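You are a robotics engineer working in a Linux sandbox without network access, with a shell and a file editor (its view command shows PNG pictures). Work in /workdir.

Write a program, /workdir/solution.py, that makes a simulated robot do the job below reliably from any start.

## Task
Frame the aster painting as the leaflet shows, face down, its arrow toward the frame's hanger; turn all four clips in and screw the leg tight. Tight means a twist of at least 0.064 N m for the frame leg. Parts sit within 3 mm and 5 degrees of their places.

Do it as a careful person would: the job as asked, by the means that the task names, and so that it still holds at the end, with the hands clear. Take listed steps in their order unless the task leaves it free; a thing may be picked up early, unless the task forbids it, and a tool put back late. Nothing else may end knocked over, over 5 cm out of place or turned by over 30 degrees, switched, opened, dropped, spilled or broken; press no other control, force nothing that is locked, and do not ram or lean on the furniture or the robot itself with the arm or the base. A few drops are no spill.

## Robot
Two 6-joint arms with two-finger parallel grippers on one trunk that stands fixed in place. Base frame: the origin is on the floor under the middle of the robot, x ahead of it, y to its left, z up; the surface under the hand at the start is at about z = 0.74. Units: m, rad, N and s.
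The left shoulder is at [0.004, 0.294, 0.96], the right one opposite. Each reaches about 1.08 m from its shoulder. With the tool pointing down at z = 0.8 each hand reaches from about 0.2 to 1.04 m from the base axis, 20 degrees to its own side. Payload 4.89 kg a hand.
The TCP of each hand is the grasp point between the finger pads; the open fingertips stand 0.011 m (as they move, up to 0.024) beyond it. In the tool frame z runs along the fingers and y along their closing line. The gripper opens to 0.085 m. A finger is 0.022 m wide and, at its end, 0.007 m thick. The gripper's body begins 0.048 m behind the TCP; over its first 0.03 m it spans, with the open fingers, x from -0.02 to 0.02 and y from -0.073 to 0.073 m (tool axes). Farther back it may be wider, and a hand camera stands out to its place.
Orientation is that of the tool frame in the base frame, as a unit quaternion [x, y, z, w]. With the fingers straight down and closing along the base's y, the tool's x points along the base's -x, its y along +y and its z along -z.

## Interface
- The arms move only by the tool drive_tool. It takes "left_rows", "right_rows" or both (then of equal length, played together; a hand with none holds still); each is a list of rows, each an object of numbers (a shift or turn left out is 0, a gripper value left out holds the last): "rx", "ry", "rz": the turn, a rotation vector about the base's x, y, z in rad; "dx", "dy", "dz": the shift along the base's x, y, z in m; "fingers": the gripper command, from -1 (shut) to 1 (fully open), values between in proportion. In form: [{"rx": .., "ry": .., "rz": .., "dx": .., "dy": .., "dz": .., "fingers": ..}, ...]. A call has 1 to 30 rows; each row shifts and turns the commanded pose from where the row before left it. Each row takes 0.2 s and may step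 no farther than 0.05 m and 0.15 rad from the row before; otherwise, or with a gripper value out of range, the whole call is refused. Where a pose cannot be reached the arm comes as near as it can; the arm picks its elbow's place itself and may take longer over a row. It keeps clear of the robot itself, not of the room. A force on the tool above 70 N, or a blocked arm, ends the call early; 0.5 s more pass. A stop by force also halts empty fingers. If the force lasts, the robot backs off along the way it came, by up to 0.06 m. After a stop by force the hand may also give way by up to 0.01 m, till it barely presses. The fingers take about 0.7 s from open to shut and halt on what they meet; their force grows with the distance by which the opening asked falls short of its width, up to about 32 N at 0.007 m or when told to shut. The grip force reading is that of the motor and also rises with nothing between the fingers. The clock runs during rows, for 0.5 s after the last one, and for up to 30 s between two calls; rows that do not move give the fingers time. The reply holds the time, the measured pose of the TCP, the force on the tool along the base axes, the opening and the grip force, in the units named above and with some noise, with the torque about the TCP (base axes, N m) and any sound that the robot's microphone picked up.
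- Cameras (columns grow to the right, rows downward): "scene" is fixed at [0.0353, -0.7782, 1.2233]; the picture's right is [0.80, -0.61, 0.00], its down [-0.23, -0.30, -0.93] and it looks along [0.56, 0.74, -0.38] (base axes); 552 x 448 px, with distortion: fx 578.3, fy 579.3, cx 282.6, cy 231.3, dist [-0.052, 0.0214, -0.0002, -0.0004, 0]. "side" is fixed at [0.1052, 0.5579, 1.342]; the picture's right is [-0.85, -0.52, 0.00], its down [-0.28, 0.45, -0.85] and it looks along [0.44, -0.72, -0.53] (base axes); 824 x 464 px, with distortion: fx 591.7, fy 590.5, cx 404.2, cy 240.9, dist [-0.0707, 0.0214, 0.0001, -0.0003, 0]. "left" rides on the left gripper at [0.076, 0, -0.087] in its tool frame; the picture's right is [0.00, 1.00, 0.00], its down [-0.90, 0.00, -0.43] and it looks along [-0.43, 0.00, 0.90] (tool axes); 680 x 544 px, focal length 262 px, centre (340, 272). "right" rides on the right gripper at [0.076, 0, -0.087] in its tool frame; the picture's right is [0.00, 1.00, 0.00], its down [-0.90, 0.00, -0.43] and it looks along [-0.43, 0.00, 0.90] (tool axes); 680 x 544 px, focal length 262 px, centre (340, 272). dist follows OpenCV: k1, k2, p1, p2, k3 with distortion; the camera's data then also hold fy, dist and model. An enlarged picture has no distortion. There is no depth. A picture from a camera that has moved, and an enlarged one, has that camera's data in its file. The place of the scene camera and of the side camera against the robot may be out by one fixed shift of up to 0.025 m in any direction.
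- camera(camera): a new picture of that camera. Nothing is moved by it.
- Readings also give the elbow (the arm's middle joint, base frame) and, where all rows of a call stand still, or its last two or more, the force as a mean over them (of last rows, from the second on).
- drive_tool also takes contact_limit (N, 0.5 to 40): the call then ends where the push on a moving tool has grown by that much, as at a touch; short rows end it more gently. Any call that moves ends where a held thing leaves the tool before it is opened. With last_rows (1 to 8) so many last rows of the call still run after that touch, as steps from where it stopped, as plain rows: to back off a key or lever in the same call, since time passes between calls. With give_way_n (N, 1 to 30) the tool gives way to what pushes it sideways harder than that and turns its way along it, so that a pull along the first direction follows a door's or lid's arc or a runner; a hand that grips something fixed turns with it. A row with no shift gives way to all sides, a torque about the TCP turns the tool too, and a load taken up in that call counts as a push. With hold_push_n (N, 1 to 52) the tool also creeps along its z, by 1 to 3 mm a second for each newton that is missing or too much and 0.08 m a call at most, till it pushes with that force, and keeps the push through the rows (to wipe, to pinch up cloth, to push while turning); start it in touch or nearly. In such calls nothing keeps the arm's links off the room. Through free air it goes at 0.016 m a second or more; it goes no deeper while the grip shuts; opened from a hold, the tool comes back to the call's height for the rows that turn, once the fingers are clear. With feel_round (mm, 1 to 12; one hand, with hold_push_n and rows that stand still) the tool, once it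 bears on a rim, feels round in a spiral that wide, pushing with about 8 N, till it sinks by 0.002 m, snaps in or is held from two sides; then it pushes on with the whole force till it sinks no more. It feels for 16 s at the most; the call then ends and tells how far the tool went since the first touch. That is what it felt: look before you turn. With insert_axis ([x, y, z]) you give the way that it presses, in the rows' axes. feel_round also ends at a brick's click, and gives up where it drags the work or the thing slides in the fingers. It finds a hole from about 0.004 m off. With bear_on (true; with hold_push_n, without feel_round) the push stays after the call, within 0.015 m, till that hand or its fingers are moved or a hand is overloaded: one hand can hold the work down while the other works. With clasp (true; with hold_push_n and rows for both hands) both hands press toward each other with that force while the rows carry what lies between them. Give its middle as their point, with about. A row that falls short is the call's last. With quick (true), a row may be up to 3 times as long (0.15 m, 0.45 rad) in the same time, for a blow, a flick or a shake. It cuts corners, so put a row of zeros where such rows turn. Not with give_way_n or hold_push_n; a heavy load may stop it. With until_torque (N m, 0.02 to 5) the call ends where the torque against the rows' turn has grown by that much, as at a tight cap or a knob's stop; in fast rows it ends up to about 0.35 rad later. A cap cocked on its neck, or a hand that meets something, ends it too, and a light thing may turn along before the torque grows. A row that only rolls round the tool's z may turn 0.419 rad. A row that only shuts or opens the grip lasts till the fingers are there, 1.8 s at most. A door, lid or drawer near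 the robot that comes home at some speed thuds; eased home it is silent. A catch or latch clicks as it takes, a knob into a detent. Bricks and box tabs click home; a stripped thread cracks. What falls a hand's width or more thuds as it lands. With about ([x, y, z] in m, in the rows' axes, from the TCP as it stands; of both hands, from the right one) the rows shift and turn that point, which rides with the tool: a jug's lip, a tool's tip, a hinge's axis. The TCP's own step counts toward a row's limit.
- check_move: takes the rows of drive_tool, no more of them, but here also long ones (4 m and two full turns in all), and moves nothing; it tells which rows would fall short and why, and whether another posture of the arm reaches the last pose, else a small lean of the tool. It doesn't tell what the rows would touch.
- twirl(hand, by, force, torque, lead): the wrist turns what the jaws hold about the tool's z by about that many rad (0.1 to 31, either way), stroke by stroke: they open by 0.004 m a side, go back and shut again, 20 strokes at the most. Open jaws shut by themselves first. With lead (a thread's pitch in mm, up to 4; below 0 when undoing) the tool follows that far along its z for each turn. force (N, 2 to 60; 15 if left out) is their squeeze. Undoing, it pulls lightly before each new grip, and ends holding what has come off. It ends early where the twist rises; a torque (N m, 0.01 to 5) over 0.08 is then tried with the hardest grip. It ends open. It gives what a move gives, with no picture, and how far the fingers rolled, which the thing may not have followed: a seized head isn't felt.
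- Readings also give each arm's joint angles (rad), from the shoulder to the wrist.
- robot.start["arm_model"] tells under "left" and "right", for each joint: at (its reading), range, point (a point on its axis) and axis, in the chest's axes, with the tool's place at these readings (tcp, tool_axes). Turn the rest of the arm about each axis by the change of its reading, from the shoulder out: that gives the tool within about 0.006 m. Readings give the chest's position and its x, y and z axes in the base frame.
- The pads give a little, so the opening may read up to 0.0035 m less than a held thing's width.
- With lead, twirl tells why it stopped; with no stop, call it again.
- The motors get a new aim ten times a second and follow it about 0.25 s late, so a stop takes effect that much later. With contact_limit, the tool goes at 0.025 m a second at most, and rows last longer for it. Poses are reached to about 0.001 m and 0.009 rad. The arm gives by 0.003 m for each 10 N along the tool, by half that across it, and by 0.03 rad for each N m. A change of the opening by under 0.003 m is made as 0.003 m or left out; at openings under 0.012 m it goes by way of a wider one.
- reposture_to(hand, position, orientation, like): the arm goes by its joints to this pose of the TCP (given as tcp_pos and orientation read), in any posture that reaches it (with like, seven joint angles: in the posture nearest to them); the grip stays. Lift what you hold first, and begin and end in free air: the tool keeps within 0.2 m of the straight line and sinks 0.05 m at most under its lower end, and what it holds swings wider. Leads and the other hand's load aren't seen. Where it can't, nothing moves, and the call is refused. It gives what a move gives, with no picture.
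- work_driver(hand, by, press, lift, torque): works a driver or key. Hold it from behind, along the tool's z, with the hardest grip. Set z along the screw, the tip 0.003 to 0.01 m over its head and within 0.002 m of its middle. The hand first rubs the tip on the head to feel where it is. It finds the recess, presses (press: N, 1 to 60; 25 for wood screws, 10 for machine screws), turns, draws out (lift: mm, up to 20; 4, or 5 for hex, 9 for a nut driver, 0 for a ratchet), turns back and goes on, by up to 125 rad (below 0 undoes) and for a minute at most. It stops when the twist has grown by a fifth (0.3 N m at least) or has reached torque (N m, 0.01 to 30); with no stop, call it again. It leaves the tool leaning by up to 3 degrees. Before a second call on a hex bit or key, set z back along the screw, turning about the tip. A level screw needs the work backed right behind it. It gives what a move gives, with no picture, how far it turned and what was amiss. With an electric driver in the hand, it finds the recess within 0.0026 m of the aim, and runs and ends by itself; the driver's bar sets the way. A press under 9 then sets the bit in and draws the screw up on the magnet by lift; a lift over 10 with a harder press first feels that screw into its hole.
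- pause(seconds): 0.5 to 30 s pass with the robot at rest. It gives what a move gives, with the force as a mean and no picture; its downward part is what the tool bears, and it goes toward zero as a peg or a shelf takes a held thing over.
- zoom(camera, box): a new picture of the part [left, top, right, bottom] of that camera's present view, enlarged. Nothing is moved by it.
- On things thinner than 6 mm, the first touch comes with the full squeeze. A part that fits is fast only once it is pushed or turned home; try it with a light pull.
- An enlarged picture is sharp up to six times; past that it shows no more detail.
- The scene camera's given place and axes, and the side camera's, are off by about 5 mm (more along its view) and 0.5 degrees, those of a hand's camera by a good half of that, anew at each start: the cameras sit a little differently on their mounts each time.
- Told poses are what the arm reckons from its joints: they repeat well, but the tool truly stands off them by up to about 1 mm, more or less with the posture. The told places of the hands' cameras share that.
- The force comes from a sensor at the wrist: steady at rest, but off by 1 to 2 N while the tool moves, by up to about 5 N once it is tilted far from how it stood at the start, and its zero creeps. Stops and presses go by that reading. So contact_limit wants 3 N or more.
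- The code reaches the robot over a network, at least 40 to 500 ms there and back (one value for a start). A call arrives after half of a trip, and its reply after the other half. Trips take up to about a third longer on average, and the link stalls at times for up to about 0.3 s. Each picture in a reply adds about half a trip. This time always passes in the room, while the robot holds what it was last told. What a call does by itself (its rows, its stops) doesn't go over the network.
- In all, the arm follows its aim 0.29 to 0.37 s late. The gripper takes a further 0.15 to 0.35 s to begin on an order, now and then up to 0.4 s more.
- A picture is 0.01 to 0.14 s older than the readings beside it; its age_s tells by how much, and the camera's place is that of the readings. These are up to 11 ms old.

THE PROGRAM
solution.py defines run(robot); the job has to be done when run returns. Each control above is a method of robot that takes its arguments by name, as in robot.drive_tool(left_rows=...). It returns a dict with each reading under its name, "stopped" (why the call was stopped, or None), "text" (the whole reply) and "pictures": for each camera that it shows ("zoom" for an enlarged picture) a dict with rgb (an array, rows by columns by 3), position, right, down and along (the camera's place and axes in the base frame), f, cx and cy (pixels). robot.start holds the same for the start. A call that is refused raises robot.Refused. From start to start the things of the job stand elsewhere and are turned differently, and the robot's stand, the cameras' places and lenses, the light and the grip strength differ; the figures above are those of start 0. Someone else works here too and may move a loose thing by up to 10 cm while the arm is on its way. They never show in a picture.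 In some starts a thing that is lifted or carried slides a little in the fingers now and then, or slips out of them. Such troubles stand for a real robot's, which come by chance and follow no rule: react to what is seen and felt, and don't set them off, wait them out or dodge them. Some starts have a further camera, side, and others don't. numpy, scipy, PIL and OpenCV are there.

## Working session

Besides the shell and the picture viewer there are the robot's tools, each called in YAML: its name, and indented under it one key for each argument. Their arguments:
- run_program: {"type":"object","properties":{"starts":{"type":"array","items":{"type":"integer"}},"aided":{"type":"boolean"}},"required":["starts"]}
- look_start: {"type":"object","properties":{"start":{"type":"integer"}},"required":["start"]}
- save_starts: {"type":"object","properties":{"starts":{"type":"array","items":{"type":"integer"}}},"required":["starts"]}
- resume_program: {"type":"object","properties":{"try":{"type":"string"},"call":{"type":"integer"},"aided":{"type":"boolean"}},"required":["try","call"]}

Start 0 reads:
time_s: 0.0
left_tcp_pos: [0.558, 0.0514, 1.0804]
left_orientation: [0.0, 1.0, 0.0, 0.0]
left_contact_force: [0.0, 0.0, 0.0]
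left_moment: [0.0, 0.0, 0.0]
left_finger_gap: 0.0851
left_grasp_force: 0.0
left_joint angles: [0.419, 0.276, 0.0, 1.414, 1.689, 1.571, 0.419]
left_elbow: [0.163, 0.3658, 1.3689]
right_tcp_pos: [0.6059, -0.4264, 1.0449]
right_orientation: [0.0, 1.0, 0.0, 0.0]
right_contact_force: [0.0, 0.0, 0.0]
right_moment: [0.0, 0.0, 0.0]
right_finger_gap: 0.0851
right_grasp_force: 0.2
right_joint angles: [-0.26, 0.115, 0.0, 1.702, 1.817, 1.571, -0.26]
right_elbow: [0.1089, -0.4258, 1.3822]
chest position: [0.0, 0.0, 0.9601]
chest axes: [[1.0, 0.0, 0.0], [0.0, 1.0, 0.0], [0.0, 0.0, 1.0]]
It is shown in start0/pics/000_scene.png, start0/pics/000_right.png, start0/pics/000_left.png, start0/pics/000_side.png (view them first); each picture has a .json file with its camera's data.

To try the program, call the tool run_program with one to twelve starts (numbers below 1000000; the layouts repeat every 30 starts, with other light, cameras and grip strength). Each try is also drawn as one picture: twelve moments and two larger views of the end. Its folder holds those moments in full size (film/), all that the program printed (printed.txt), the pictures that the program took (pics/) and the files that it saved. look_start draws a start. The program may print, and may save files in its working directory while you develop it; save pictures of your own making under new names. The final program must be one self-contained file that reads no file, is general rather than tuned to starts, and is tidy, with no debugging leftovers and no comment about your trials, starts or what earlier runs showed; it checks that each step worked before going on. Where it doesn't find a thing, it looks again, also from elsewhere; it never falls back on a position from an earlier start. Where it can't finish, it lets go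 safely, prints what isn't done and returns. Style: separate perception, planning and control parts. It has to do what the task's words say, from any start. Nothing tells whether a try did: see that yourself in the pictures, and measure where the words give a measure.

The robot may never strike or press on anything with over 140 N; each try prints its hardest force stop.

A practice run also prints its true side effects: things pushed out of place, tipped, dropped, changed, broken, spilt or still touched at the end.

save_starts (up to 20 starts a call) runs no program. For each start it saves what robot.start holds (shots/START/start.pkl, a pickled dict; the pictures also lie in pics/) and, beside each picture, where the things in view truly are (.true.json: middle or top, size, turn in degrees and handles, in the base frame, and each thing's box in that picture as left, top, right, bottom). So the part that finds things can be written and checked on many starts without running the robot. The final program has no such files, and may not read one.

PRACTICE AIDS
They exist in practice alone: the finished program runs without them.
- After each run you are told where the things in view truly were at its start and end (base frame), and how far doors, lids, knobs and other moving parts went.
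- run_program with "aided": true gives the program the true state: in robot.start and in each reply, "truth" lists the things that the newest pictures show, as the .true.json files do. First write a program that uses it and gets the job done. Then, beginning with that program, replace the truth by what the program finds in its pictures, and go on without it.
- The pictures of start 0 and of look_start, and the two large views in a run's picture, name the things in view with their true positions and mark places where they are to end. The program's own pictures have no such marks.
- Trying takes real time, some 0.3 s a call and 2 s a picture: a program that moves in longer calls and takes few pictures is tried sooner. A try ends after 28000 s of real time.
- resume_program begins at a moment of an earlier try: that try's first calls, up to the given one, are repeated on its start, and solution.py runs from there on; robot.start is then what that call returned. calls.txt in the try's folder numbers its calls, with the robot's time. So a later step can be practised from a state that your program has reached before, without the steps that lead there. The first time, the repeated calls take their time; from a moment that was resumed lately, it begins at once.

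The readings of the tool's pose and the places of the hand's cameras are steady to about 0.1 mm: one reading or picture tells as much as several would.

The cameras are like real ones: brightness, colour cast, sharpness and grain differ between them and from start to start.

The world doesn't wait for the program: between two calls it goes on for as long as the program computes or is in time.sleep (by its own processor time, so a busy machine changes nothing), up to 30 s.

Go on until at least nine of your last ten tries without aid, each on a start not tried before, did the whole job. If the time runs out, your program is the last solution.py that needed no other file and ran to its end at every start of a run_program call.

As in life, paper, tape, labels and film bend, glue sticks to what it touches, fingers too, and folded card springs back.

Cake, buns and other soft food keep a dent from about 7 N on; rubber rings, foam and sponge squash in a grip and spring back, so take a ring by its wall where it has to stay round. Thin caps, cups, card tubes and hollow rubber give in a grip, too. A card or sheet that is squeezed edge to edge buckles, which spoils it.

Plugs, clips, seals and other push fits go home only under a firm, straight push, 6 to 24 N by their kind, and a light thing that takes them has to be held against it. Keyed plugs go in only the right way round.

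```bash
cd /workdir; ls -laR . | head -50; cat start0/pics/*.json; nproc; python3 -c "import cv2, numpy, scipy; print(cv2.__version__, numpy.__version__, scipy.__version__)"
```

```text
.:
total 16
drwxr-xr-x  4 agent agent 4096 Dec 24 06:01 .
drwxr-xr-x 22 root  root  4096 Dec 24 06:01 ..
drwxr-xr-x  2 agent agent 4096 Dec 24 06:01 pics
drwxr-xr-x  3 agent agent 4096 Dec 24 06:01 start0

./pics:
total 8
drwxr-xr-x 2 agent agent 4096 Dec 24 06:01 .
drwxr-xr-x 4 agent agent 4096 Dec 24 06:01 ..

./start0:
total 12
drwxr-xr-x 3 agent agent 4096 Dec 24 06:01 .
drwxr-xr-x 4 agent agent 4096 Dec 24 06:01 ..
drwxr-xr-x 2 agent agent 4096 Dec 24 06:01 pics

./start0/pics:
total 1852
drwxr-xr-x 2 agent agent   4096 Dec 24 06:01 .
drwxr-xr-x 3 agent agent   4096 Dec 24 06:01 ..
-rw-r--r-- 1 agent agent    192 Jan  1  1970 000_left.json
-rw-r--r-- 1 agent agent 508256 Jan  1  1970 000_left.png
-rw-r--r-- 1 agent agent    193 Jan  1  1970 000_right.json
-rw-r--r-- 1 agent agent 438761 Jan  1  1970 000_right.png
-rw-r--r-- 1 agent agent    273 Jan  1  1970 000_scene.json
-rw-r--r-- 1 agent agent 395033 Jan  1  1970 000_scene.png
-rw-r--r-- 1 agent agent    277 Jan  1  1970 000_side.json
-rw-r--r-- 1 agent agent 519483 Jan  1  1970 000_side.png
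{"position": [0.4814, 0.0515, 1.1664], "right": [-0.0006, 1.0, 0.0011], "down": [0.9031, 0.0, 0.4294], "along": [0.4294, 0.0012, -0.9031], "f": 262.5, "cx": 340.0, "cy": 272.0, "age_s": 0.116}{"position": [0.5302, -0.4252, 1.1317], "right": [-0.0007, 1.0, 0.001], "down": [0.903, 0.0003, 0.4298], "along": [0.4298, 0.0012, -0.903], "f": 262.5, "cx": 340.0, "cy": 272.0, "age_s": 0.134}{"position": [0.0353, -0.7782, 1.2233], "right": [0.7958, -0.6055, 0.0], "down": [-0.2283, -0.3, -0.9262], "along": [0.5608, 0.7371, -0.377], "f": 578.3, "cx": 282.6, "cy": 231.3, "fy": 579.3, "dist": [-0.052, 0.0214, -0.0002, -0.0004, 0], "model": "radial", "age_s": 0.12}{"position": [0.1052, 0.5579, 1.342], "right": [-0.8542, -0.5199, 0.0], "down": [-0.2755, 0.4526, -0.8481], "along": [0.4409, -0.7245, -0.5298], "f": 591.7, "cx": 404.2, "cy": 240.9, "fy": 590.5, "dist": [-0.0707, 0.0214, 0.0001, -0.0003, 0], "model": "radial", "age_s": 0.107}2
4.12.0 2.3.5 1.16.1
```

View /workdir/start0/pics/000_scene.png

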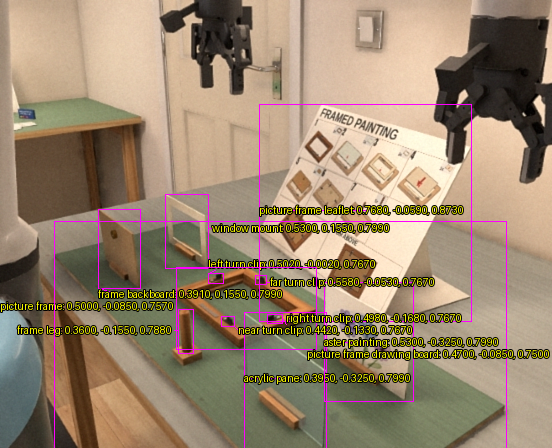

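View /workdir/start0/pics/000_right.png

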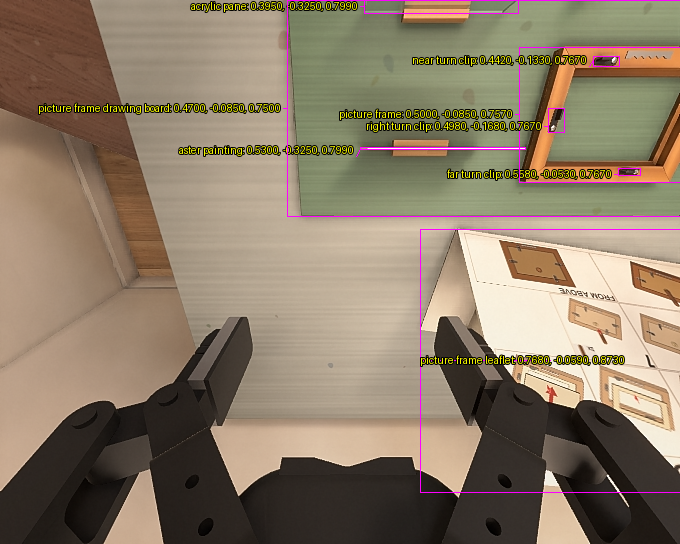

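View /workdir/start0/pics/000_left.png

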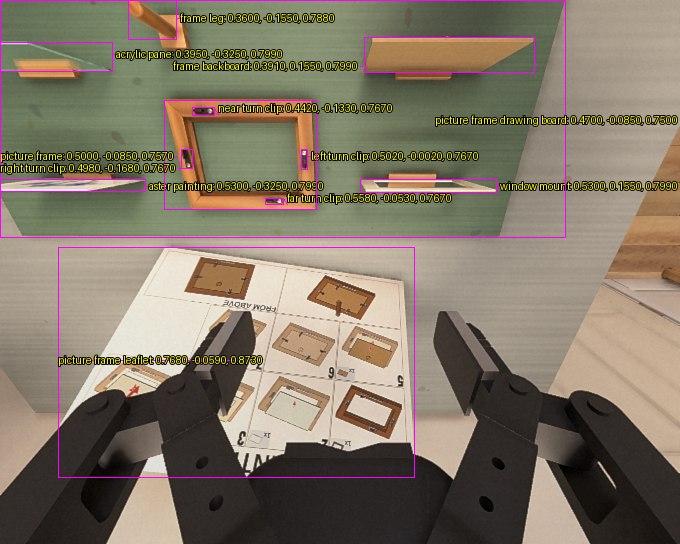

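View /workdir/start0/pics/000_side.png

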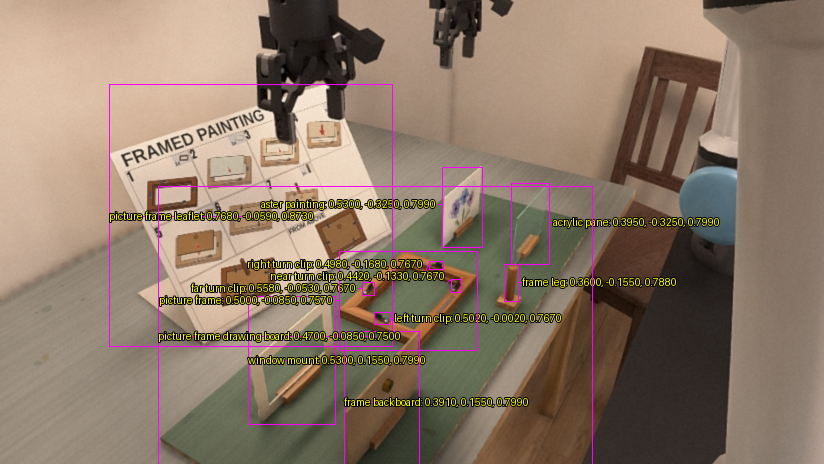

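save_starts:
  starts: [0,1,2,3,4,5,6,7,8,9,10,11,12,13,14,15,16,17,18,19]

```text
shots/0: start.pkl, pics/000_scene.true.json, pics/000_right.true.json, pics/000_left.true.json, pics/000_side.true.json
shots/1: start.pkl, pics/000_scene.true.json, pics/000_right.true.json, pics/000_left.true.json, pics/000_side.true.json
shots/2: start.pkl, pics/000_scene.true.json, pics/000_right.true.json, pics/000_left.true.json, pics/000_side.true.json
shots/3: start.pkl, pics/000_scene.true.json, pics/000_right.true.json, pics/000_left.true.json, pics/000_side.true.json
shots/4: start.pkl, pics/000_scene.true.json, pics/000_right.true.json, pics/000_left.true.json, pics/000_side.true.json
shots/5: start.pkl, pics/000_scene.true.json, pics/000_right.true.json, pics/000_left.true.json, pics/000_side.true.json
shots/6: start.pkl, pics/000_scene.true.json, pics/000_right.true.json, pics/000_left.true.json, pics/000_side.true.json
shots/7: start.pkl, pics/000_scene.true.json, pics/000_right.true.json, pics/000_left.true.json, pics/000_side.true.json
shots/8: start.pkl, pics/000_scene.true.json, pics/000_right.true.json, pics/000_left.true.json, pics/000_side.true.json
shots/9: start.pkl, pics/000_scene.true.json, pics/000_right.true.json, pics/000_left.true.json, pics/000_side.true.json
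shots/10: start.pkl, pics/000_scene.true.json, pics/000_right.true.json, pics/000_left.true.json, pics/000_side.true.json
shots/11: start.pkl, pics/000_scene.true.json, pics/000_right.true.json, pics/000_left.true.json, pics/000_side.true.json
shots/12: start.pkl, pics/000_scene.true.json, pics/000_right.true.json, pics/000_left.true.json, pics/000_side.true.json
shots/13: start.pkl, pics/000_scene.true.json, pics/000_right.true.json, pics/000_left.true.json, pics/000_side.true.json
shots/14: start.pkl, pics/000_scene.true.json, pics/000_right.true.json, pics/000_left.true.json, pics/000_side.true.json
shots/15: start.pkl, pics/000_scene.true.json, pics/000_right.true.json, pics/000_left.true.json, pics/000_side.true.json
shots/16: start.pkl, pics/000_scene.true.json, pics/000_right.true.json, pics/000_left.true.json, pics/000_side.true.json
shots/17: start.pkl, pics/000_scene.true.json, pics/000_right.true.json, pics/000_left.true.json, pics/000_side.true.json
shots/18: start.pkl, pics/000_scene.true.json, pics/000_right.true.json, pics/000_left.true.json, pics/000_side.true.json
shots/19: start.pkl, pics/000_scene.true.json, pics/000_right.true.json, pics/000_left.true.json, pics/000_side.true.json
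```

look_start:
  start: 1

```text
time_s: 0.0
left_tcp_pos: [0.551, 0.1063, 1.045]
left_orientation: [-0.001, 1.0, 0.0, 0.0]
left_contact_force: [0.0, 0.0, 0.0]
left_moment: [0.0, 0.0, 0.0]
left_finger_gap: 0.0852
left_grasp_force: 0.1
left_joint angles: [0.337, 0.202, 0.0, 1.599, 1.801, 1.571, 0.339]
left_elbow: [0.1379, 0.3851, 1.376]
right_tcp_pos: [0.5792, -0.3633, 1.042]
right_orientation: [-0.001, 1.0, -0.002, 0.001]
right_contact_force: [0.0, 0.0, 0.0]
right_moment: [0.0, 0.0, 0.0]
right_finger_gap: 0.0852
right_grasp_force: 0.1
right_joint angles: [-0.15, 0.059, 0.0, 1.77, 1.831, 1.574, -0.152]
right_elbow: [0.0859, -0.4169, 1.3841]
chest position: [-0.0001, 0.0, 0.96]
chest axes: [[1.0, 0.0004, 0.0], [-0.0004, 1.0, 0.0], [0.0, 0.0, 1.0]]
pictures: runs/002_start1/pics/000_scene.png, runs/002_start1/pics/000_right.png, runs/002_start1/pics/000_left.png, runs/002_start1/pics/000_side.png
```

save_starts:
  starts: [20,21,22,23,24,25,26,27,28,29]

```text
shots/20: start.pkl, pics/000_scene.true.json, pics/000_right.true.json, pics/000_left.true.json, pics/000_side.true.json
shots/21: start.pkl, pics/000_scene.true.json, pics/000_right.true.json, pics/000_left.true.json, pics/000_side.true.json
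shots/22: start.pkl, pics/000_scene.true.json, pics/000_right.true.json, pics/000_left.true.json, pics/000_side.true.json
shots/23: start.pkl, pics/000_scene.true.json, pics/000_right.true.json, pics/000_left.true.json, pics/000_side.true.json
shots/24: start.pkl, pics/000_scene.true.json, pics/000_right.true.json, pics/000_left.true.json, pics/000_side.true.json
shots/25: start.pkl, pics/000_scene.true.json, pics/000_right.true.json, pics/000_left.true.json, pics/000_side.true.json
shots/26: start.pkl, pics/000_scene.true.json, pics/000_right.true.json, pics/000_left.true.json, pics/000_side.true.json
shots/27: start.pkl, pics/000_scene.true.json, pics/000_right.true.json, pics/000_left.true.json, pics/000_side.true.json
shots/28: start.pkl, pics/000_scene.true.json, pics/000_right.true.json, pics/000_left.true.json, pics/000_side.true.json
shots/29: start.pkl, pics/000_scene.true.json, pics/000_right.true.json, pics/000_left.true.json, pics/000_side.true.json
```

```bash
cd /workdir; ls shots/0 shots/0/pics; for c in scene left; do python3 -m json.tool --compact shots/0/pics/000_$c.true.json; echo; done; python3 -c "
import pickle
d=pickle.load(open('shots/0/start.pkl','rb'))
for k,v in d.items():
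    if k!='pictures': print(k,':',v)
for k,v in d['pictures'].items(): print(k,{a:(b if a!='rgb' else b.shape) for a,b in v.items()})
"
```

```text
shots/0:
pics
start.pkl

shots/0/pics:
000_left.json
000_left.png
000_left.true.json
000_right.json
000_right.png
000_right.true.json
000_scene.json
000_scene.png
000_scene.true.json
000_side.json
000_side.png
000_side.true.json
{"time_s":0.0,"things":[{"name":"acrylic pane","centre":[0.395,-0.325,0.799],"size":[0.152,0.102,0.002],"yaw":-90.0,"tilt":90,"foot_top_z":[0.748,0.85],"box":[244,312,326,448]},{"name":"window mount","centre":[0.53,0.155,0.799],"size":[0.152,0.102,0.002],"yaw":-90.0,"tilt":90,"foot_top_z":[0.748,0.85],"box":[165,194,208,268]},{"name":"aster painting","centre":[0.53,-0.325,0.799],"size":[0.152,0.102,0.002],"yaw":-90.0,"tilt":90,"foot_top_z":[0.748,0.85],"box":[324,282,413,401]},{"name":"frame backboard","centre":[0.391,0.155,0.799],"size":[0.152,0.102,0.009],"yaw":-90.0,"tilt":91,"foot_top_z":[0.748,0.85],"box":[98,209,140,288]},{"name":"frame leg","centre":[0.36,-0.155,0.788],"size":[0.015,0.015,0.067],"yaw":-90.0,"tilt":0,"foot_top_z":[0.755,0.822],"box":[178,309,193,353]},{"name":"left turn clip","centre":[0.502,-0.002,0.767],"handles":[[0.506,-0.002,0.77]],"moves":"turns","axis":[0.0,0.0,-1.0],"pivot":[0.492,-0.002,0.764],"now":0.0,"shut_open":[0.0,90.0],"box":[208,273,223,283]},{"name":"far turn clip","centre":[0.558,-0.053,0.767],"handles":[[0.558,-0.057,0.77]],"moves":"turns","axis":[0.0,0.0,-1.0],"pivot":[0.558,-0.043,0.764],"now":0.0,"shut_open":[0.0,90.0],"box":[255,275,266,284]},{"name":"picture frame leaflet","centre":[0.768,-0.059,0.873],"size":[0.42,0.193,0.265],"yaw":-99.0,"tilt":0,"foot_top_z":[0.74,1.005],"box":[259,104,471,321]},{"name":"picture frame","centre":[0.5,-0.085,0.757],"size":[0.192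,0.142,0.017],"yaw":-90.0,"tilt":0,"foot_top_z":[0.748,0.765],"box":[176,267,316,349]},{"name":"picture frame drawing board","centre":[0.47,-0.085,0.75],"size":[0.8,0.3,0.02],"yaw":-90.0,"tilt":0,"foot_top_z":[0.74,0.76],"box":[54,221,506,465]},{"name":"near turn clip","centre":[0.442,-0.133,0.767],"handles":[[0.442,-0.137,0.77]],"moves":"turns","axis":[0.0,0.0,1.0],"pivot":[0.442,-0.123,0.764],"now":0.0,"shut_open":[0.0,90.0],"box":[221,316,234,326]},{"name":"right turn clip","centre":[0.498,-0.168,0.767],"handles":[[0.494,-0.168,0.77]],"moves":"turns","axis":[0.0,0.0,-1.0],"pivot":[0.508,-0.168,0.764],"now":0.0,"shut_open":[0.0,90.0],"box":[267,314,282,323]}]}

{"time_s":0.0,"things":[{"name":"acrylic pane","centre":[0.395,-0.325,0.799],"size":[0.152,0.102,0.002],"yaw":-90.0,"tilt":90,"foot_top_z":[0.748,0.85],"box":[0,42,112,71]},{"name":"window mount","centre":[0.53,0.155,0.799],"size":[0.152,0.102,0.002],"yaw":-90.0,"tilt":90,"foot_top_z":[0.748,0.85],"box":[360,179,496,192]},{"name":"aster painting","centre":[0.53,-0.325,0.799],"size":[0.152,0.102,0.002],"yaw":-90.0,"tilt":90,"foot_top_z":[0.748,0.85],"box":[0,179,145,191]},{"name":"frame backboard","centre":[0.391,0.155,0.799],"size":[0.152,0.102,0.009],"yaw":-90.0,"tilt":91,"foot_top_z":[0.748,0.85],"box":[364,37,534,72]},{"name":"frame leg","centre":[0.36,-0.155,0.788],"size":[0.015,0.015,0.067],"yaw":-90.0,"tilt":0,"foot_top_z":[0.755,0.822],"box":[128,0,176,39]},{"name":"left turn clip","centre":[0.502,-0.002,0.767],"handles":[[0.506,-0.002,0.77]],"moves":"turns","axis":[0.0,0.0,-1.0],"pivot":[0.492,-0.002,0.764],"now":0.0,"shut_open":[0.0,90.0],"box":[301,149,307,169]},{"name":"far turn clip","centre":[0.558,-0.053,0.767],"handles":[[0.558,-0.057,0.77]],"moves":"turns","axis":[0.0,0.0,-1.0],"pivot":[0.558,-0.043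,0.764],"now":0.0,"shut_open":[0.0,90.0],"box":[265,198,283,204]},{"name":"picture frame leaflet","centre":[0.768,-0.059,0.873],"size":[0.42,0.193,0.265],"yaw":-99.0,"tilt":0,"foot_top_z":[0.74,1.005],"box":[58,247,414,477]},{"name":"picture frame","centre":[0.5,-0.085,0.757],"size":[0.192,0.142,0.017],"yaw":-90.0,"tilt":0,"foot_top_z":[0.748,0.765],"box":[164,100,316,209]},{"name":"picture frame drawing board","centre":[0.47,-0.085,0.75],"size":[0.8,0.3,0.02],"yaw":-90.0,"tilt":0,"foot_top_z":[0.74,0.76],"box":[0,0,565,237]},{"name":"near turn clip","centre":[0.442,-0.133,0.767],"handles":[[0.442,-0.137,0.77]],"moves":"turns","axis":[0.0,0.0,1.0],"pivot":[0.442,-0.123,0.764],"now":0.0,"shut_open":[0.0,90.0],"box":[192,107,214,115]},{"name":"right turn clip","centre":[0.498,-0.168,0.767],"handles":[[0.494,-0.168,0.77]],"moves":"turns","axis":[0.0,0.0,-1.0],"pivot":[0.508,-0.168,0.764],"now":0.0,"shut_open":[0.0,90.0],"box":[181,149,192,168]}]}

stopped : None
text : time_s: 0.0
left_tcp_pos: [0.558, 0.0514, 1.0804]
left_orientation: [0.0, 1.0, 0.0, 0.0]
left_contact_force: [0.0, 0.0, 0.0]
left_moment: [0.0, 0.0, 0.0]
left_finger_gap: 0.0851
left_grasp_force: 0.0
left_joint angles: [0.419, 0.276, 0.0, 1.414, 1.689, 1.571, 0.419]
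left_elbow: [0.163, 0.3658, 1.3689]
right_tcp_pos: [0.6059, -0.4264, 1.0449]
right_orientation: [0.0, 1.0, 0.0, 0.0]
right_contact_force: [0.0, 0.0, 0.0]
right_moment: [0.0, 0.0, 0.0]
right_finger_gap: 0.0851
right_grasp_force: 0.2
right_joint angles: [-0.26, 0.115, 0.0, 1.702, 1.817, 1.571, -0.26]
right_elbow: [0.1089, -0.4258, 1.3822]
chest position: [0.0, 0.0, 0.9601]
chest axes: [[1.0, 0.0, 0.0], [0.0, 1.0, 0.0], [0.0, 0.0, 1.0]]
time_s : 0.0
left_tcp_pos : [0.558, 0.0514, 1.0804]
left_orientation : [0.0, 1.0, 0.0, 0.0]
left_contact_force : [0.0, 0.0, 0.0]
left_moment : [0.0, 0.0, 0.0]
left_finger_gap : 0.0851
left_grasp_force : 0.0
left_joint angles : [0.419, 0.276, 0.0, 1.414, 1.689, 1.571, 0.419]
left_elbow : [0.163, 0.3658, 1.3689]
right_tcp_pos : [0.6059, -0.4264, 1.0449]
right_orientation : [0.0, 1.0, 0.0, 0.0]
right_contact_force : [0.0, 0.0, 0.0]
right_moment : [0.0, 0.0, 0.0]
right_finger_gap : 0.0851
right_grasp_force : 0.2
right_joint angles : [-0.26, 0.115, 0.0, 1.702, 1.817, 1.571, -0.26]
right_elbow : [0.1089, -0.4258, 1.3822]
chest position : [0.0, 0.0, 0.9601]
chest axes : [[1.0, 0.0, 0.0], [0.0, 1.0, 0.0], [0.0, 0.0, 1.0]]
arm_model : {'left': {'at': [0.41923, 0.27611, 0.0, 1.41372, 1.68965, 1.5708, 0.41923], 'range': [[-2.96706, 2.96706], [-1.65806, 1.95477], [0.0, 0.0], [0.03491, 2.86234], [-1.15192, 4.76475], [-2.96706, 2.96706], [-3.05433, 3.05433]], 'point': [[0.06, 0.42, 0.0], [0.0038, 0.2939, 0.0], [0.0038, 0.2939, 0.0], [0.163, 0.3665, 0.4089], [0.5185, 0.208, 0.3624], [0.4668, 0.092, 0.3624], [0.5581, 0.0513, 0.2624]], 'axis': [[0.0, 0.0, -1.0], [0.407, 0.9134, 0.0], [0.0, 0.0, 0.0], [0.407, 0.9134, 0.0], [-0.407, -0.9134, 0.0], [0.9134, -0.407, -0.0002], [0.0001, -0.0001, 1.0]], 'slides': [False, False, False, False, False, False, False], 'tcp':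 [0.5581, 0.0514, 0.1203], 'tool_axes': [[-1.0, 0.0, 0.0001], [0.0, 1.0, 0.0001], [-0.0001, 0.0001, -1.0]]}, 'right': {'at': [-0.25988, 0.11537, 0.0, 1.701, 1.81689, 1.5708, -0.26005], 'range': [[-2.96706, 2.96706], [-1.65806, 1.95477], [0.0, 0.0], [0.03491, 2.86234], [-1.15192, 4.76475], [-2.96706, 2.96706], [-3.05433, 3.05433]], 'point': [[0.06, -0.42, 0.0], [0.0955, -0.2866, 0.0], [0.0955, -0.2866, 0.0], [0.1091, -0.4258, 0.4222], [0.4766, -0.5235, 0.3268], [0.5092, -0.4008, 0.3268], [0.6059, -0.4264, 0.2268]], 'axis': [[0.0, 0.0, 1.0], [0.2569, 0.9664, 0.0], [0.0, 0.0, 0.0], [0.2569, 0.9664, 0.0], [-0.2569, -0.9664, 0.0], [-0.9664, 0.2569, -0.0003], [0.0003, 0.0, -1.0]], 'slides': [False, False, False, False, False, False, False], 'tcp': [0.6059, -0.4264, 0.0848], 'tool_axes': [[-1.0, -0.0003, -0.0003], [-0.0003, 1.0, 0.0], [0.0003, 0.0, -1.0]]}}
scene {'position': array([ 0.0353, -0.7782,  1.2233]), 'right': array([ 0.7958, -0.6055,  0.    ]), 'down': array([-0.2283, -0.3   , -0.9262]), 'along': array([ 0.5608,  0.7371, -0.377 ]), 'f': 578.3, 'cx': 282.6, 'cy': 231.3, 'fy': 579.3, 'dist': array([-0.052 ,  0.0214, -0.0002, -0.0004,  0.    ]), 'model': 'radial', 'age_s': 0.12, 'rgb': (448, 552, 3)}
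right {'position': array([ 0.5302, -0.4252,  1.1317]), 'right': array([-7.e-04,  1.e+00,  1.e-03]), 'down': array([9.030e-01, 3.000e-04, 4.298e-01]), 'along': array([ 0.4298,  0.0012, -0.903 ]), 'f': 262.5, 'cx': 340.0, 'cy': 272.0, 'age_s': 0.134, 'rgb': (544, 680, 3)}
left {'position': array([0.4814, 0.0515, 1.1664]), 'right': array([-6.0e-04,  1.0e+00,  1.1e-03]), 'down': array([0.9031, 0.    , 0.4294]), 'along': array([ 0.4294,  0.0012, -0.9031]), 'f': 262.5, 'cx': 340.0, 'cy': 272.0, 'age_s': 0.116, 'rgb': (544, 680, 3)}
side {'position': array([0.1052, 0.5579, 1.342 ]), 'right': array([-0.8542, -0.5199,  0.    ]), 'down': array([-0.2755,  0.4526, -0.8481]), 'along': array([ 0.4409, -0.7245, -0.5298]), 'f': 591.7, 'cx': 404.2, 'cy': 240.9, 'fy': 590.5, 'dist': array([-0.0707,  0.0214,  0.0001, -0.0003,  0.    ]), 'model': 'radial', 'age_s': 0.107, 'rgb': (464, 824, 3)}
```

```bash
cd /workdir; cat > tab.py <<'E'
import json,glob,pickle
for s in range(30):
    th={}
    for f in glob.glob(f'shots/{s}/pics/*.true.json'):
        for t in json.load(open(f))['things']: th[t['name']]=t
    d=pickle.load(open(f'shots/{s}/start.pkl','rb'))
    print('---',s,list(d['pictures']),d['left_tcp_pos'],d['right_tcp_pos'],d['chest position'], d['pictures']['left']['rgb'].shape,d['pictures']['left']['f'], d['pictures']['scene']['position'])
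    for n in sorted(th):
        t=th[n]
        if 'clip' in n: print('   ',n,t['centre'],t['pivot'],t['axis'][2],t['now'],t['handles'])
        else: print('   ',n,t['centre'],t['size'],t['yaw'],t['tilt'],t['foot_top_z'])
E
python3 tab.py | head -190
```

```text
--- 0 ['scene', 'right', 'left', 'side'] [0.558, 0.0514, 1.0804] [0.6059, -0.4264, 1.0449] [0.0, 0.0, 0.9601] (544, 680, 3) 262.5 [ 0.0353 -0.7782  1.2233]
    acrylic pane [0.395, -0.325, 0.799] [0.152, 0.102, 0.002] -90.0 90 [0.748, 0.85]
    aster painting [0.53, -0.325, 0.799] [0.152, 0.102, 0.002] -90.0 90 [0.748, 0.85]
    far turn clip [0.558, -0.053, 0.767] [0.558, -0.043, 0.764] -1.0 0.0 [[0.558, -0.057, 0.77]]
    frame backboard [0.391, 0.155, 0.799] [0.152, 0.102, 0.009] -90.0 91 [0.748, 0.85]
    frame leg [0.36, -0.155, 0.788] [0.015, 0.015, 0.067] -90.0 0 [0.755, 0.822]
    left turn clip [0.502, -0.002, 0.767] [0.492, -0.002, 0.764] -1.0 0.0 [[0.506, -0.002, 0.77]]
    near turn clip [0.442, -0.133, 0.767] [0.442, -0.123, 0.764] 1.0 0.0 [[0.442, -0.137, 0.77]]
    picture frame [0.5, -0.085, 0.757] [0.192, 0.142, 0.017] -90.0 0 [0.748, 0.765]
    picture frame drawing board [0.47, -0.085, 0.75] [0.8, 0.3, 0.02] -90.0 0 [0.74, 0.76]
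    picture frame leaflet [0.768, -0.059, 0.873] [0.42, 0.193, 0.265] -99.0 0 [0.74, 1.005]
    right turn clip [0.498, -0.168, 0.767] [0.508, -0.168, 0.764] -1.0 0.0 [[0.494, -0.168, 0.77]]
    window mount [0.53, 0.155, 0.799] [0.152, 0.102, 0.002] -90.0 90 [0.748, 0.85]
--- 1 ['scene', 'right', 'left', 'side'] [0.551, 0.1063, 1.045] [0.5792, -0.3633, 1.042] [-0.0001, 0.0, 0.96] (544, 680, 3) 262.5 [0.0021 0.6591 1.2138]
    acrylic pane [0.345, -0.275, 0.799] [0.152, 0.102, 0.002] -90.0 90 [0.748, 0.85]
    aster painting [0.48, -0.275, 0.799] [0.152, 0.102, 0.002] -90.0 90 [0.748, 0.85]
    far turn clip [0.508, -0.003, 0.767] [0.508, 0.007, 0.764] -1.0 0.0 [[0.508, -0.007, 0.77]]
    frame backboard [0.341, 0.205, 0.799] [0.152, 0.102, 0.009] -90.0 91 [0.748, 0.85]
    frame leg [0.31, -0.105, 0.788] [0.015, 0.015, 0.067] -90.0 0 [0.755, 0.822]
    left turn clip [0.452, 0.048, 0.767] [0.442, 0.048, 0.764] -1.0 0.0 [[0.456, 0.048, 0.77]]
    near turn clip [0.392, -0.083, 0.767] [0.392, -0.073, 0.764] 1.0 0.0 [[0.392, -0.087, 0.77]]
    picture frame [0.45, -0.035, 0.757] [0.192, 0.142, 0.017] -90.0 0 [0.748, 0.765]
    picture frame drawing board [0.42, -0.035, 0.75] [0.8, 0.3, 0.02] -90.0 0 [0.74, 0.76]
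    picture frame leaflet [0.709, 0.033, 0.873] [0.42, 0.193, 0.265] -90.0 0 [0.74, 1.005]
    right turn clip [0.448, -0.118, 0.767] [0.458, -0.118, 0.764] -1.0 0.0 [[0.444, -0.118, 0.77]]
    window mount [0.48, 0.205, 0.799] [0.152, 0.102, 0.002] -90.0 90 [0.748, 0.85]
--- 2 ['scene', 'right', 'left', 'side'] [0.5843, 0.2932, 0.9935] [0.5358, -0.1649, 1.0743] [-0.0001, -0.0, 0.96] (544, 680, 3) 262.5 [ 0.0398 -0.742   1.1613]
    acrylic pane [0.295, -0.225, 0.799] [0.152, 0.102, 0.002] -90.0 90 [0.748, 0.85]
    aster painting [0.43, -0.225, 0.799] [0.152, 0.102, 0.002] -90.0 90 [0.748, 0.85]
    far turn clip [0.458, 0.047, 0.767] [0.458, 0.057, 0.764] -1.0 0.0 [[0.458, 0.043, 0.77]]
    frame backboard [0.291, 0.255, 0.799] [0.152, 0.102, 0.009] -90.0 91 [0.748, 0.85]
    frame leg [0.26, -0.055, 0.788] [0.015, 0.015, 0.067] -90.0 0 [0.755, 0.822]
    left turn clip [0.402, 0.098, 0.767] [0.392, 0.098, 0.764] -1.0 0.0 [[0.406, 0.098, 0.77]]
    near turn clip [0.342, -0.033, 0.767] [0.342, -0.023, 0.764] 1.0 0.0 [[0.342, -0.037, 0.77]]
    picture frame [0.4, 0.015, 0.757] [0.192, 0.142, 0.017] -90.0 0 [0.748, 0.765]
    picture frame drawing board [0.37, 0.015, 0.75] [0.8, 0.3, 0.02] -90.0 0 [0.74, 0.76]
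    picture frame leaflet [0.663, 0.143, 0.873] [0.42, 0.193, 0.265] -94.0 0 [0.74, 1.005]
    right turn clip [0.398, -0.068, 0.767] [0.408, -0.068, 0.764] -1.0 0.0 [[0.394, -0.068, 0.77]]
    window mount [0.43, 0.255, 0.799] [0.152, 0.102, 0.002] -90.0 90 [0.748, 0.85]
--- 3 ['scene', 'right', 'left', 'side'] [0.5535, 0.3024, 1.0382] [0.5358, -0.1652, 1.0733] [0.0001, -0.0, 0.9601] (544, 680, 3) 262.5 [ 0.0536 -0.7096  1.2159]
    acrylic pane [0.295, -0.225, 0.799] [0.152, 0.102, 0.002] -90.0 90 [0.748, 0.85]
    aster painting [0.43, -0.225, 0.799] [0.152, 0.102, 0.002] -90.0 90 [0.748, 0.85]
    far turn clip [0.458, 0.047, 0.767] [0.458, 0.057, 0.764] -1.0 0.0 [[0.458, 0.043, 0.77]]
    frame backboard [0.291, 0.255, 0.799] [0.152, 0.102, 0.009] -90.0 91 [0.748, 0.85]
    frame leg [0.26, -0.055, 0.788] [0.015, 0.015, 0.067] -90.0 0 [0.755, 0.822]
    left turn clip [0.402, 0.098, 0.767] [0.392, 0.098, 0.764] -1.0 0.0 [[0.406, 0.098, 0.77]]
    near turn clip [0.342, -0.033, 0.767] [0.342, -0.023, 0.764] 1.0 0.0 [[0.342, -0.037, 0.77]]
    picture frame [0.4, 0.015, 0.757] [0.192, 0.142, 0.017] -90.0 0 [0.748, 0.765]
    picture frame drawing board [0.37, 0.015, 0.75] [0.8, 0.3, 0.02] -90.0 0 [0.74, 0.76]
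    picture frame leaflet [0.657, 0.018, 0.873] [0.42, 0.193, 0.265] -87.0 0 [0.74, 1.005]
    right turn clip [0.398, -0.068, 0.767] [0.408, -0.068, 0.764] -1.0 0.0 [[0.394, -0.068, 0.77]]
    window mount [0.43, 0.255, 0.799] [0.152, 0.102, 0.002] -90.0 90 [0.748, 0.85]
--- 4 ['scene', 'right', 'left', 'side'] [0.5292, 0.1847, 1.0854] [0.5188, -0.212, 0.9976] [0.0, -0.0001, 0.9599] (544, 680, 3) 262.5 [0.0385 1.0578 1.3679]
    acrylic pane [0.295, -0.225, 0.799] [0.152, 0.102, 0.002] -90.0 90 [0.748, 0.85]
    aster painting [0.43, -0.225, 0.799] [0.152, 0.102, 0.002] -90.0 90 [0.748, 0.85]
    far turn clip [0.458, 0.047, 0.767] [0.458, 0.057, 0.764] -1.0 0.0 [[0.458, 0.043, 0.77]]
    frame backboard [0.291, 0.255, 0.799] [0.152, 0.102, 0.009] -90.0 91 [0.748, 0.85]
    frame leg [0.26, -0.055, 0.788] [0.015, 0.015, 0.067] -90.0 0 [0.755, 0.822]
    left turn clip [0.402, 0.098, 0.767] [0.392, 0.098, 0.764] -1.0 0.0 [[0.406, 0.098, 0.77]]
    near turn clip [0.342, -0.033, 0.767] [0.342, -0.023, 0.764] 1.0 0.0 [[0.342, -0.037, 0.77]]
    picture frame [0.4, 0.015, 0.757] [0.192, 0.142, 0.017] -90.0 0 [0.748, 0.765]
    picture frame drawing board [0.37, 0.015, 0.75] [0.8, 0.3, 0.02] -90.0 0 [0.74, 0.76]
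    picture frame leaflet [0.676, -0.047, 0.873] [0.42, 0.193, 0.265] -95.0 0 [0.74, 1.005]
    right turn clip [0.398, -0.068, 0.767] [0.408, -0.068, 0.764] -1.0 0.0 [[0.394, -0.068, 0.77]]
    window mount [0.43, 0.255, 0.799] [0.152, 0.102, 0.002] -90.0 90 [0.748, 0.85]
--- 5 ['scene', 'right', 'left', 'side'] [0.675, 0.3537, 1.0884] [0.5356, -0.1645, 0.9868] [-0.0001, 0.0001, 0.96] (544, 680, 3) 262.5 [0.0778 0.8576 1.1411]
    acrylic pane [0.295, -0.225, 0.799] [0.152, 0.102, 0.002] -90.0 90 [0.748, 0.85]
    aster painting [0.43, -0.225, 0.799] [0.152, 0.102, 0.002] -90.0 90 [0.748, 0.85]
    far turn clip [0.458, 0.047, 0.767] [0.458, 0.057, 0.764] -1.0 0.0 [[0.458, 0.043, 0.77]]
    frame backboard [0.291, 0.255, 0.799] [0.152, 0.102, 0.009] -90.0 91 [0.748, 0.85]
    frame leg [0.26, -0.055, 0.788] [0.015, 0.015, 0.067] -90.0 0 [0.755, 0.822]
    left turn clip [0.402, 0.098, 0.767] [0.392, 0.098, 0.764] -1.0 0.0 [[0.406, 0.098, 0.77]]
    near turn clip [0.342, -0.033, 0.767] [0.342, -0.023, 0.764] 1.0 0.0 [[0.342, -0.037, 0.77]]
    picture frame [0.4, 0.015, 0.757] [0.192, 0.142, 0.017] -90.0 0 [0.748, 0.765]
    picture frame drawing board [0.37, 0.015, 0.75] [0.8, 0.3, 0.02] -90.0 0 [0.74, 0.76]
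    picture frame leaflet [0.642, 0.012, 0.873] [0.42, 0.193, 0.265] -90.0 0 [0.74, 1.005]
    right turn clip [0.398, -0.068, 0.767] [0.408, -0.068, 0.764] -1.0 0.0 [[0.394, -0.068, 0.77]]
    window mount [0.43, 0.255, 0.799] [0.152, 0.102, 0.002] -90.0 90 [0.748, 0.85]
--- 6 ['scene', 'right', 'left', 'side'] [0.6094, 0.253, 1.0065] [0.5226, -0.2032, 1.0725] [-0.0001, -0.0, 0.96] (544, 680, 3) 262.5 [0.0645 0.7725 1.1119]
    acrylic pane [0.295, -0.225, 0.799] [0.152, 0.102, 0.002] -90.0 90 [0.748, 0.85]
    aster painting [0.43, -0.225, 0.799] [0.152, 0.102, 0.002] -90.0 90 [0.748, 0.85]
    far turn clip [0.458, 0.047, 0.767] [0.458, 0.057, 0.764] -1.0 0.0 [[0.458, 0.043, 0.77]]
    frame backboard [0.291, 0.255, 0.799] [0.152, 0.102, 0.009] -90.0 91 [0.748, 0.85]
    frame leg [0.26, -0.055, 0.788] [0.015, 0.015, 0.067] -90.0 0 [0.755, 0.822]
    left turn clip [0.402, 0.098, 0.767] [0.392, 0.098, 0.764] -1.0 0.0 [[0.406, 0.098, 0.77]]Traceback (most recent call last):
  File "/workdir/tab.py", line 11, in <module>
    else: print('   ',n,t['centre'],t['size'],t['yaw'],t['tilt'],t['foot_top_z'])
                                    ~^^^^^^^^
KeyError: 'size'
```

```bash
cd /workdir; cat > tab.py <<'E'
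import json,glob,pickle
import numpy as np
for s in range(30):
    th={}
    for f in glob.glob(f'shots/{s}/pics/*.true.json'):
        for t in json.load(open(f))['things']: th[t['name']]=t
    d=pickle.load(open(f'shots/{s}/start.pkl','rb'))
    F=np.array(th['picture frame']['centre'])
    print('---',s,'side' in d['pictures'],'frame',F,th['picture frame']['yaw'],th['picture frame']['size'],'L',d['left_tcp_pos'],'R',d['right_tcp_pos'], 'leaf', th['picture frame leaflet']['centre'],th['picture frame leaflet']['yaw'])
    o=[]
    for n in sorted(th):
        t=th[n]
        if n in('picture frame','picture frame leaflet'): continue
        r=np.round((np.array(t.get('pivot',t['centre']))-F)*1000).astype(int).tolist()
        o.append(f"{n.replace('picture frame ','').replace('frame ','').replace(' turn clip','')}{r}{t.get('yaw','')}/{t.get('tilt',t.get('now'))}")
    print('     ',' '.join(o))
E
python3 tab.py
```

```text
--- 0 True frame [ 0.5   -0.085  0.757] -90.0 [0.192, 0.142, 0.017] L [0.558, 0.0514, 1.0804] R [0.6059, -0.4264, 1.0449] leaf [0.768, -0.059, 0.873] -99.0
      acrylic pane[-105, -240, 42]-90.0/90 aster painting[30, -240, 42]-90.0/90 far[58, 42, 7]/0.0 backboard[-109, 240, 42]-90.0/91 leg[-140, -70, 31]-90.0/0 left[-8, 83, 7]/0.0 near[-58, -38, 7]/0.0 drawing board[-30, 0, -7]-90.0/0 right[8, -83, 7]/0.0 window mount[30, 240, 42]-90.0/90
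--- 1 True frame [ 0.45  -0.035  0.757] -90.0 [0.192, 0.142, 0.017] L [0.551, 0.1063, 1.045] R [0.5792, -0.3633, 1.042] leaf [0.709, 0.033, 0.873] -90.0
      acrylic pane[-105, -240, 42]-90.0/90 aster painting[30, -240, 42]-90.0/90 far[58, 42, 7]/0.0 backboard[-109, 240, 42]-90.0/91 leg[-140, -70, 31]-90.0/0 left[-8, 83, 7]/0.0 near[-58, -38, 7]/0.0 drawing board[-30, 0, -7]-90.0/0 right[8, -83, 7]/0.0 window mount[30, 240, 42]-90.0/90
--- 2 True frame [0.4   0.015 0.757] -90.0 [0.192, 0.142, 0.017] L [0.5843, 0.2932, 0.9935] R [0.5358, -0.1649, 1.0743] leaf [0.663, 0.143, 0.873] -94.0
      acrylic pane[-105, -240, 42]-90.0/90 aster painting[30, -240, 42]-90.0/90 far[58, 42, 7]/0.0 backboard[-109, 240, 42]-90.0/91 leg[-140, -70, 31]-90.0/0 left[-8, 83, 7]/0.0 near[-58, -38, 7]/0.0 drawing board[-30, 0, -7]-90.0/0 right[8, -83, 7]/0.0 window mount[30, 240, 42]-90.0/90
--- 3 True frame [0.4   0.015 0.757] -90.0 [0.192, 0.142, 0.017] L [0.5535, 0.3024, 1.0382] R [0.5358, -0.1652, 1.0733] leaf [0.657, 0.018, 0.873] -87.0
      acrylic pane[-105, -240, 42]-90.0/90 aster painting[30, -240, 42]-90.0/90 far[58, 42, 7]/0.0 backboard[-109, 240, 42]-90.0/91 leg[-140, -70, 31]-90.0/0 left[-8, 83, 7]/0.0 near[-58, -38, 7]/0.0 drawing board[-30, 0, -7]-90.0/0 right[8, -83, 7]/0.0 window mount[30, 240, 42]-90.0/90
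--- 4 True frame [0.4   0.015 0.757] -90.0 [0.192, 0.142, 0.017] L [0.5292, 0.1847, 1.0854] R [0.5188, -0.212, 0.9976] leaf [0.676, -0.047, 0.873] -95.0
      acrylic pane[-105, -240, 42]-90.0/90 aster painting[30, -240, 42]-90.0/90 far[58, 42, 7]/0.0 backboard[-109, 240, 42]-90.0/91 leg[-140, -70, 31]-90.0/0 left[-8, 83, 7]/0.0 near[-58, -38, 7]/0.0 drawing board[-30, 0, -7]-90.0/0 right[8, -83, 7]/0.0 window mount[30, 240, 42]-90.0/90
--- 5 True frame [0.4   0.015 0.757] -90.0 [0.192, 0.142, 0.017] L [0.675, 0.3537, 1.0884] R [0.5356, -0.1645, 0.9868] leaf [0.642, 0.012, 0.873] -90.0
      acrylic pane[-105, -240, 42]-90.0/90 aster painting[30, -240, 42]-90.0/90 far[58, 42, 7]/0.0 backboard[-109, 240, 42]-90.0/91 leg[-140, -70, 31]-90.0/0 left[-8, 83, 7]/0.0 near[-58, -38, 7]/0.0 drawing board[-30, 0, -7]-90.0/0 right[8, -83, 7]/0.0 window mount[30, 240, 42]-90.0/90
--- 6 True frame [0.4   0.015 0.757] -90.0 [0.192, 0.142, 0.017] L [0.6094, 0.253, 1.0065] R [0.5226, -0.2032, 1.0725] leaf [0.669, 0.026, 0.873] -84.0
      acrylic pane[-105, -240, 42]-90.0/90 aster painting[30, -240, 42]-90.0/90 far[58, 42, 7]/0.0 backboard[-109, 240, 42]-90.0/91 leg[-140, -70, 31]-90.0/0 left[-8, 83, 7]/0.0 light switch rocker[587, 335, 386]/7.0 near[-58, -38, 7]/0.0 drawing board[-30, 0, -7]-90.0/0 right[8, -83, 7]/0.0 window mount[30, 240, 42]-90.0/90
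--- 7 True frame [0.5   0.015 0.757] -90.0 [0.192, 0.142, 0.017] L [0.5224, 0.2039, 1.0353] R [0.5123, -0.2278, 1.0881] leaf [0.784, -0.068, 0.873] -78.0
      acrylic pane[-105, -240, 42]-90.0/90 aster painting[30, -240, 42]-90.0/90 far[58, 42, 7]/0.0 backboard[-109, 240, 42]-90.0/91 leg[-140, -70, 31]-90.0/0 left[-8, 83, 7]/0.0 near[-58, -38, 7]/0.0 drawing board[-30, 0, -7]-90.0/0 right[8, -83, 7]/0.0 window mount[30, 240, 42]-90.0/90
--- 8 True frame [0.5   0.015 0.757] -90.0 [0.192, 0.142, 0.017] L [0.6873, 0.3144, 1.041] R [0.6026, -0.247, 0.9937] leaf [0.79, 0.076, 0.873] -76.0
      acrylic pane[-105, -240, 42]-90.0/90 aster painting[30, -240, 42]-90.0/90 far[58, 42, 7]/0.0 backboard[-109, 240, 42]-90.0/91 leg[-140, -70, 31]-90.0/0 left[-8, 83, 7]/0.0 light switch rocker[587, 335, 386]/7.0 near[-58, -38, 7]/0.0 drawing board[-30, 0, -7]-90.0/0 right[8, -83, 7]/0.0 window mount[30, 240, 42]-90.0/90
--- 9 True frame [0.4   0.015 0.757] -90.0 [0.192, 0.142, 0.017] L [0.5905, 0.2395, 1.039] R [0.6555, -0.2776, 1.0284] leaf [0.681, 0.052, 0.873] -85.0
      acrylic pane[-105, -240, 42]-90.0/90 aster painting[30, -240, 42]-90.0/90 far[58, 42, 7]/0.0 backboard[-109, 240, 42]-90.0/91 leg[-140, -70, 31]-90.0/0 left[-8, 83, 7]/0.0 light switch rocker[587, 335, 386]/7.0 drawing board[-30, 0, -7]-90.0/0 right[8, -83, 7]/0.0 window mount[30, 240, 42]-90.0/90
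--- 10 True frame [ 0.45  -0.085  0.757] -90.0 [0.192, 0.142, 0.017] L [0.5434, 0.1376, 1.0539] R [0.6435, -0.4687, 1.0349] leaf [0.731, -0.086, 0.873] -90.0
      acrylic pane[-105, -240, 42]-90.0/90 aster painting[30, -240, 42]-90.0/90 far[58, 42, 7]/0.0 backboard[-109, 240, 42]-90.0/91 leg[-140, -70, 31]-90.0/0 left[-8, 83, 7]/0.0 near[-58, -38, 7]/0.0 drawing board[-30, 0, -7]-90.0/0 right[8, -83, 7]/0.0 window mount[30, 240, 42]-90.0/90
--- 11 True frame [0.5   0.115 0.757] -90.0 [0.192, 0.142, 0.017] L [0.5317, 0.4273, 1.0898] R [0.556, -0.0747, 1.0791] leaf [0.78, 0.174, 0.873] -83.0
      acrylic pane[-105, -240, 42]-90.0/90 aster painting[30, -240, 42]-90.0/90 far[58, 42, 7]/0.0 backboard[-109, 240, 42]-90.0/91 leg[-140, -70, 31]-90.0/0 left[-8, 83, 7]/0.0 near[-58, -38, 7]/0.0 drawing board[-30, 0, -7]-90.0/0 right[8, -83, 7]/0.0 window mount[30, 240, 42]-90.0/90
--- 12 True frame [0.4   0.065 0.757] -90.0 [0.192, 0.142, 0.017] L [0.5335, 0.338, 1.0444] R [0.5391, -0.1526, 1.0947] leaf [0.68, 0.116, 0.873] -101.0
      acrylic pane[-105, -240, 42]-90.0/90 aster painting[30, -240, 42]-90.0/90 far[58, 42, 7]/0.0 backboard[-109, 240, 42]-90.0/91 leg[-140, -70, 31]-90.0/0 left[-8, 83, 7]/0.0 near[-58, -38, 7]/0.0 drawing board[-30, 0, -7]-90.0/0 right[8, -83, 7]/0.0 window mount[30, 240, 42]-90.0/90
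--- 13 True frame [0.45  0.015 0.757] -90.0 [0.192, 0.142, 0.017] L [0.6246, 0.2611, 1.0955] R [0.5804, -0.2569, 1.0817] leaf [0.699, 0.122, 0.873] -91.0
      acrylic pane[-105, -240, 42]-90.0/90 aster painting[30, -240, 42]-90.0/90 far[58, 42, 7]/0.0 backboard[-109, 240, 42]-90.0/91 leg[-140, -70, 31]-90.0/0 left[-8, 83, 7]/0.0 near[-58, -38, 7]/0.0 right[8, -83, 7]/0.0 window mount[30, 240, 42]-90.0/90
--- 14 True frame [ 0.45  -0.085  0.757] -90.0 [0.192, 0.142, 0.017] L [0.6447, 0.1193, 1.0184] R [0.5372, -0.3532, 1.0868] leaf [0.734, -0.173, 0.873] -95.0
      acrylic pane[-105, -240, 42]-90.0/90 aster painting[30, -240, 42]-90.0/90 far[58, 42, 7]/0.0 backboard[-109, 240, 42]-90.0/91 leg[-140, -70, 31]-90.0/0 left[-8, 83, 7]/0.0 near[-58, -38, 7]/0.0 drawing board[-30, 0, -7]-90.0/0 right[8, -83, 7]/0.0 window mount[30, 240, 42]-90.0/90
--- 15 True frame [0.4   0.065 0.757] -90.0 [0.192, 0.142, 0.017] L [0.581, 0.2903, 1.0741] R [0.6394, -0.1061, 1.0277] leaf [0.688, 0.095, 0.873] -97.0
      acrylic pane[-105, -240, 42]-90.0/90 aster painting[30, -240, 42]-90.0/90 far[58, 42, 7]/0.0 backboard[-109, 240, 42]-90.0/91 leg[-140, -70, 31]-90.0/0 left[-8, 83, 7]/0.0 light switch rocker[587, 335, 386]/7.0 near[-58, -38, 7]/0.0 drawing board[-30, 0, -7]-90.0/0 right[8, -83, 7]/0.0 window mount[30, 240, 42]-90.0/90
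--- 16 True frame [0.4   0.065 0.757] -90.0 [0.192, 0.142, 0.017] L [0.5365, 0.3047, 1.0507] R [0.5451, -0.1279, 1.0761] leaf [0.693, 0.04, 0.873] -92.0
      acrylic pane[-105, -240, 42]-90.0/90 aster painting[30, -240, 42]-90.0/90 far[58, 42, 7]/0.0 backboard[-109, 240, 42]-90.0/91 leg[-140, -70, 31]-90.0/0 left[-8, 83, 7]/0.0 near[-58, -38, 7]/0.0 drawing board[-30, 0, -7]-90.0/0 right[8, -83, 7]/0.0 window mount[30, 240, 42]-90.0/90
--- 17 True frame [0.45  0.015 0.757] -90.0 [0.192, 0.142, 0.017] L [0.5901, 0.2085, 1.0528] R [0.6709, -0.2808, 0.9917] leaf [0.719, -0.052, 0.873] -86.0
      acrylic pane[-105, -240, 42]-90.0/90 aster painting[30, -240, 42]-90.0/90 far[58, 42, 7]/0.0 backboard[-109, 240, 42]-90.0/91 leg[-140, -70, 31]-90.0/0 left[-8, 83, 7]/0.0 near[-58, -38, 7]/0.0 drawing board[-30, 0, -7]-90.0/0 right[8, -83, 7]/0.0 window mount[30, 240, 42]-90.0/90Traceback (most recent call last):
  File "/workdir/tab.py", line 8, in <module>
    F=np.array(th['picture frame']['centre'])
               ~~^^^^^^^^^^^^^^^^^
KeyError: 'picture frame'
```

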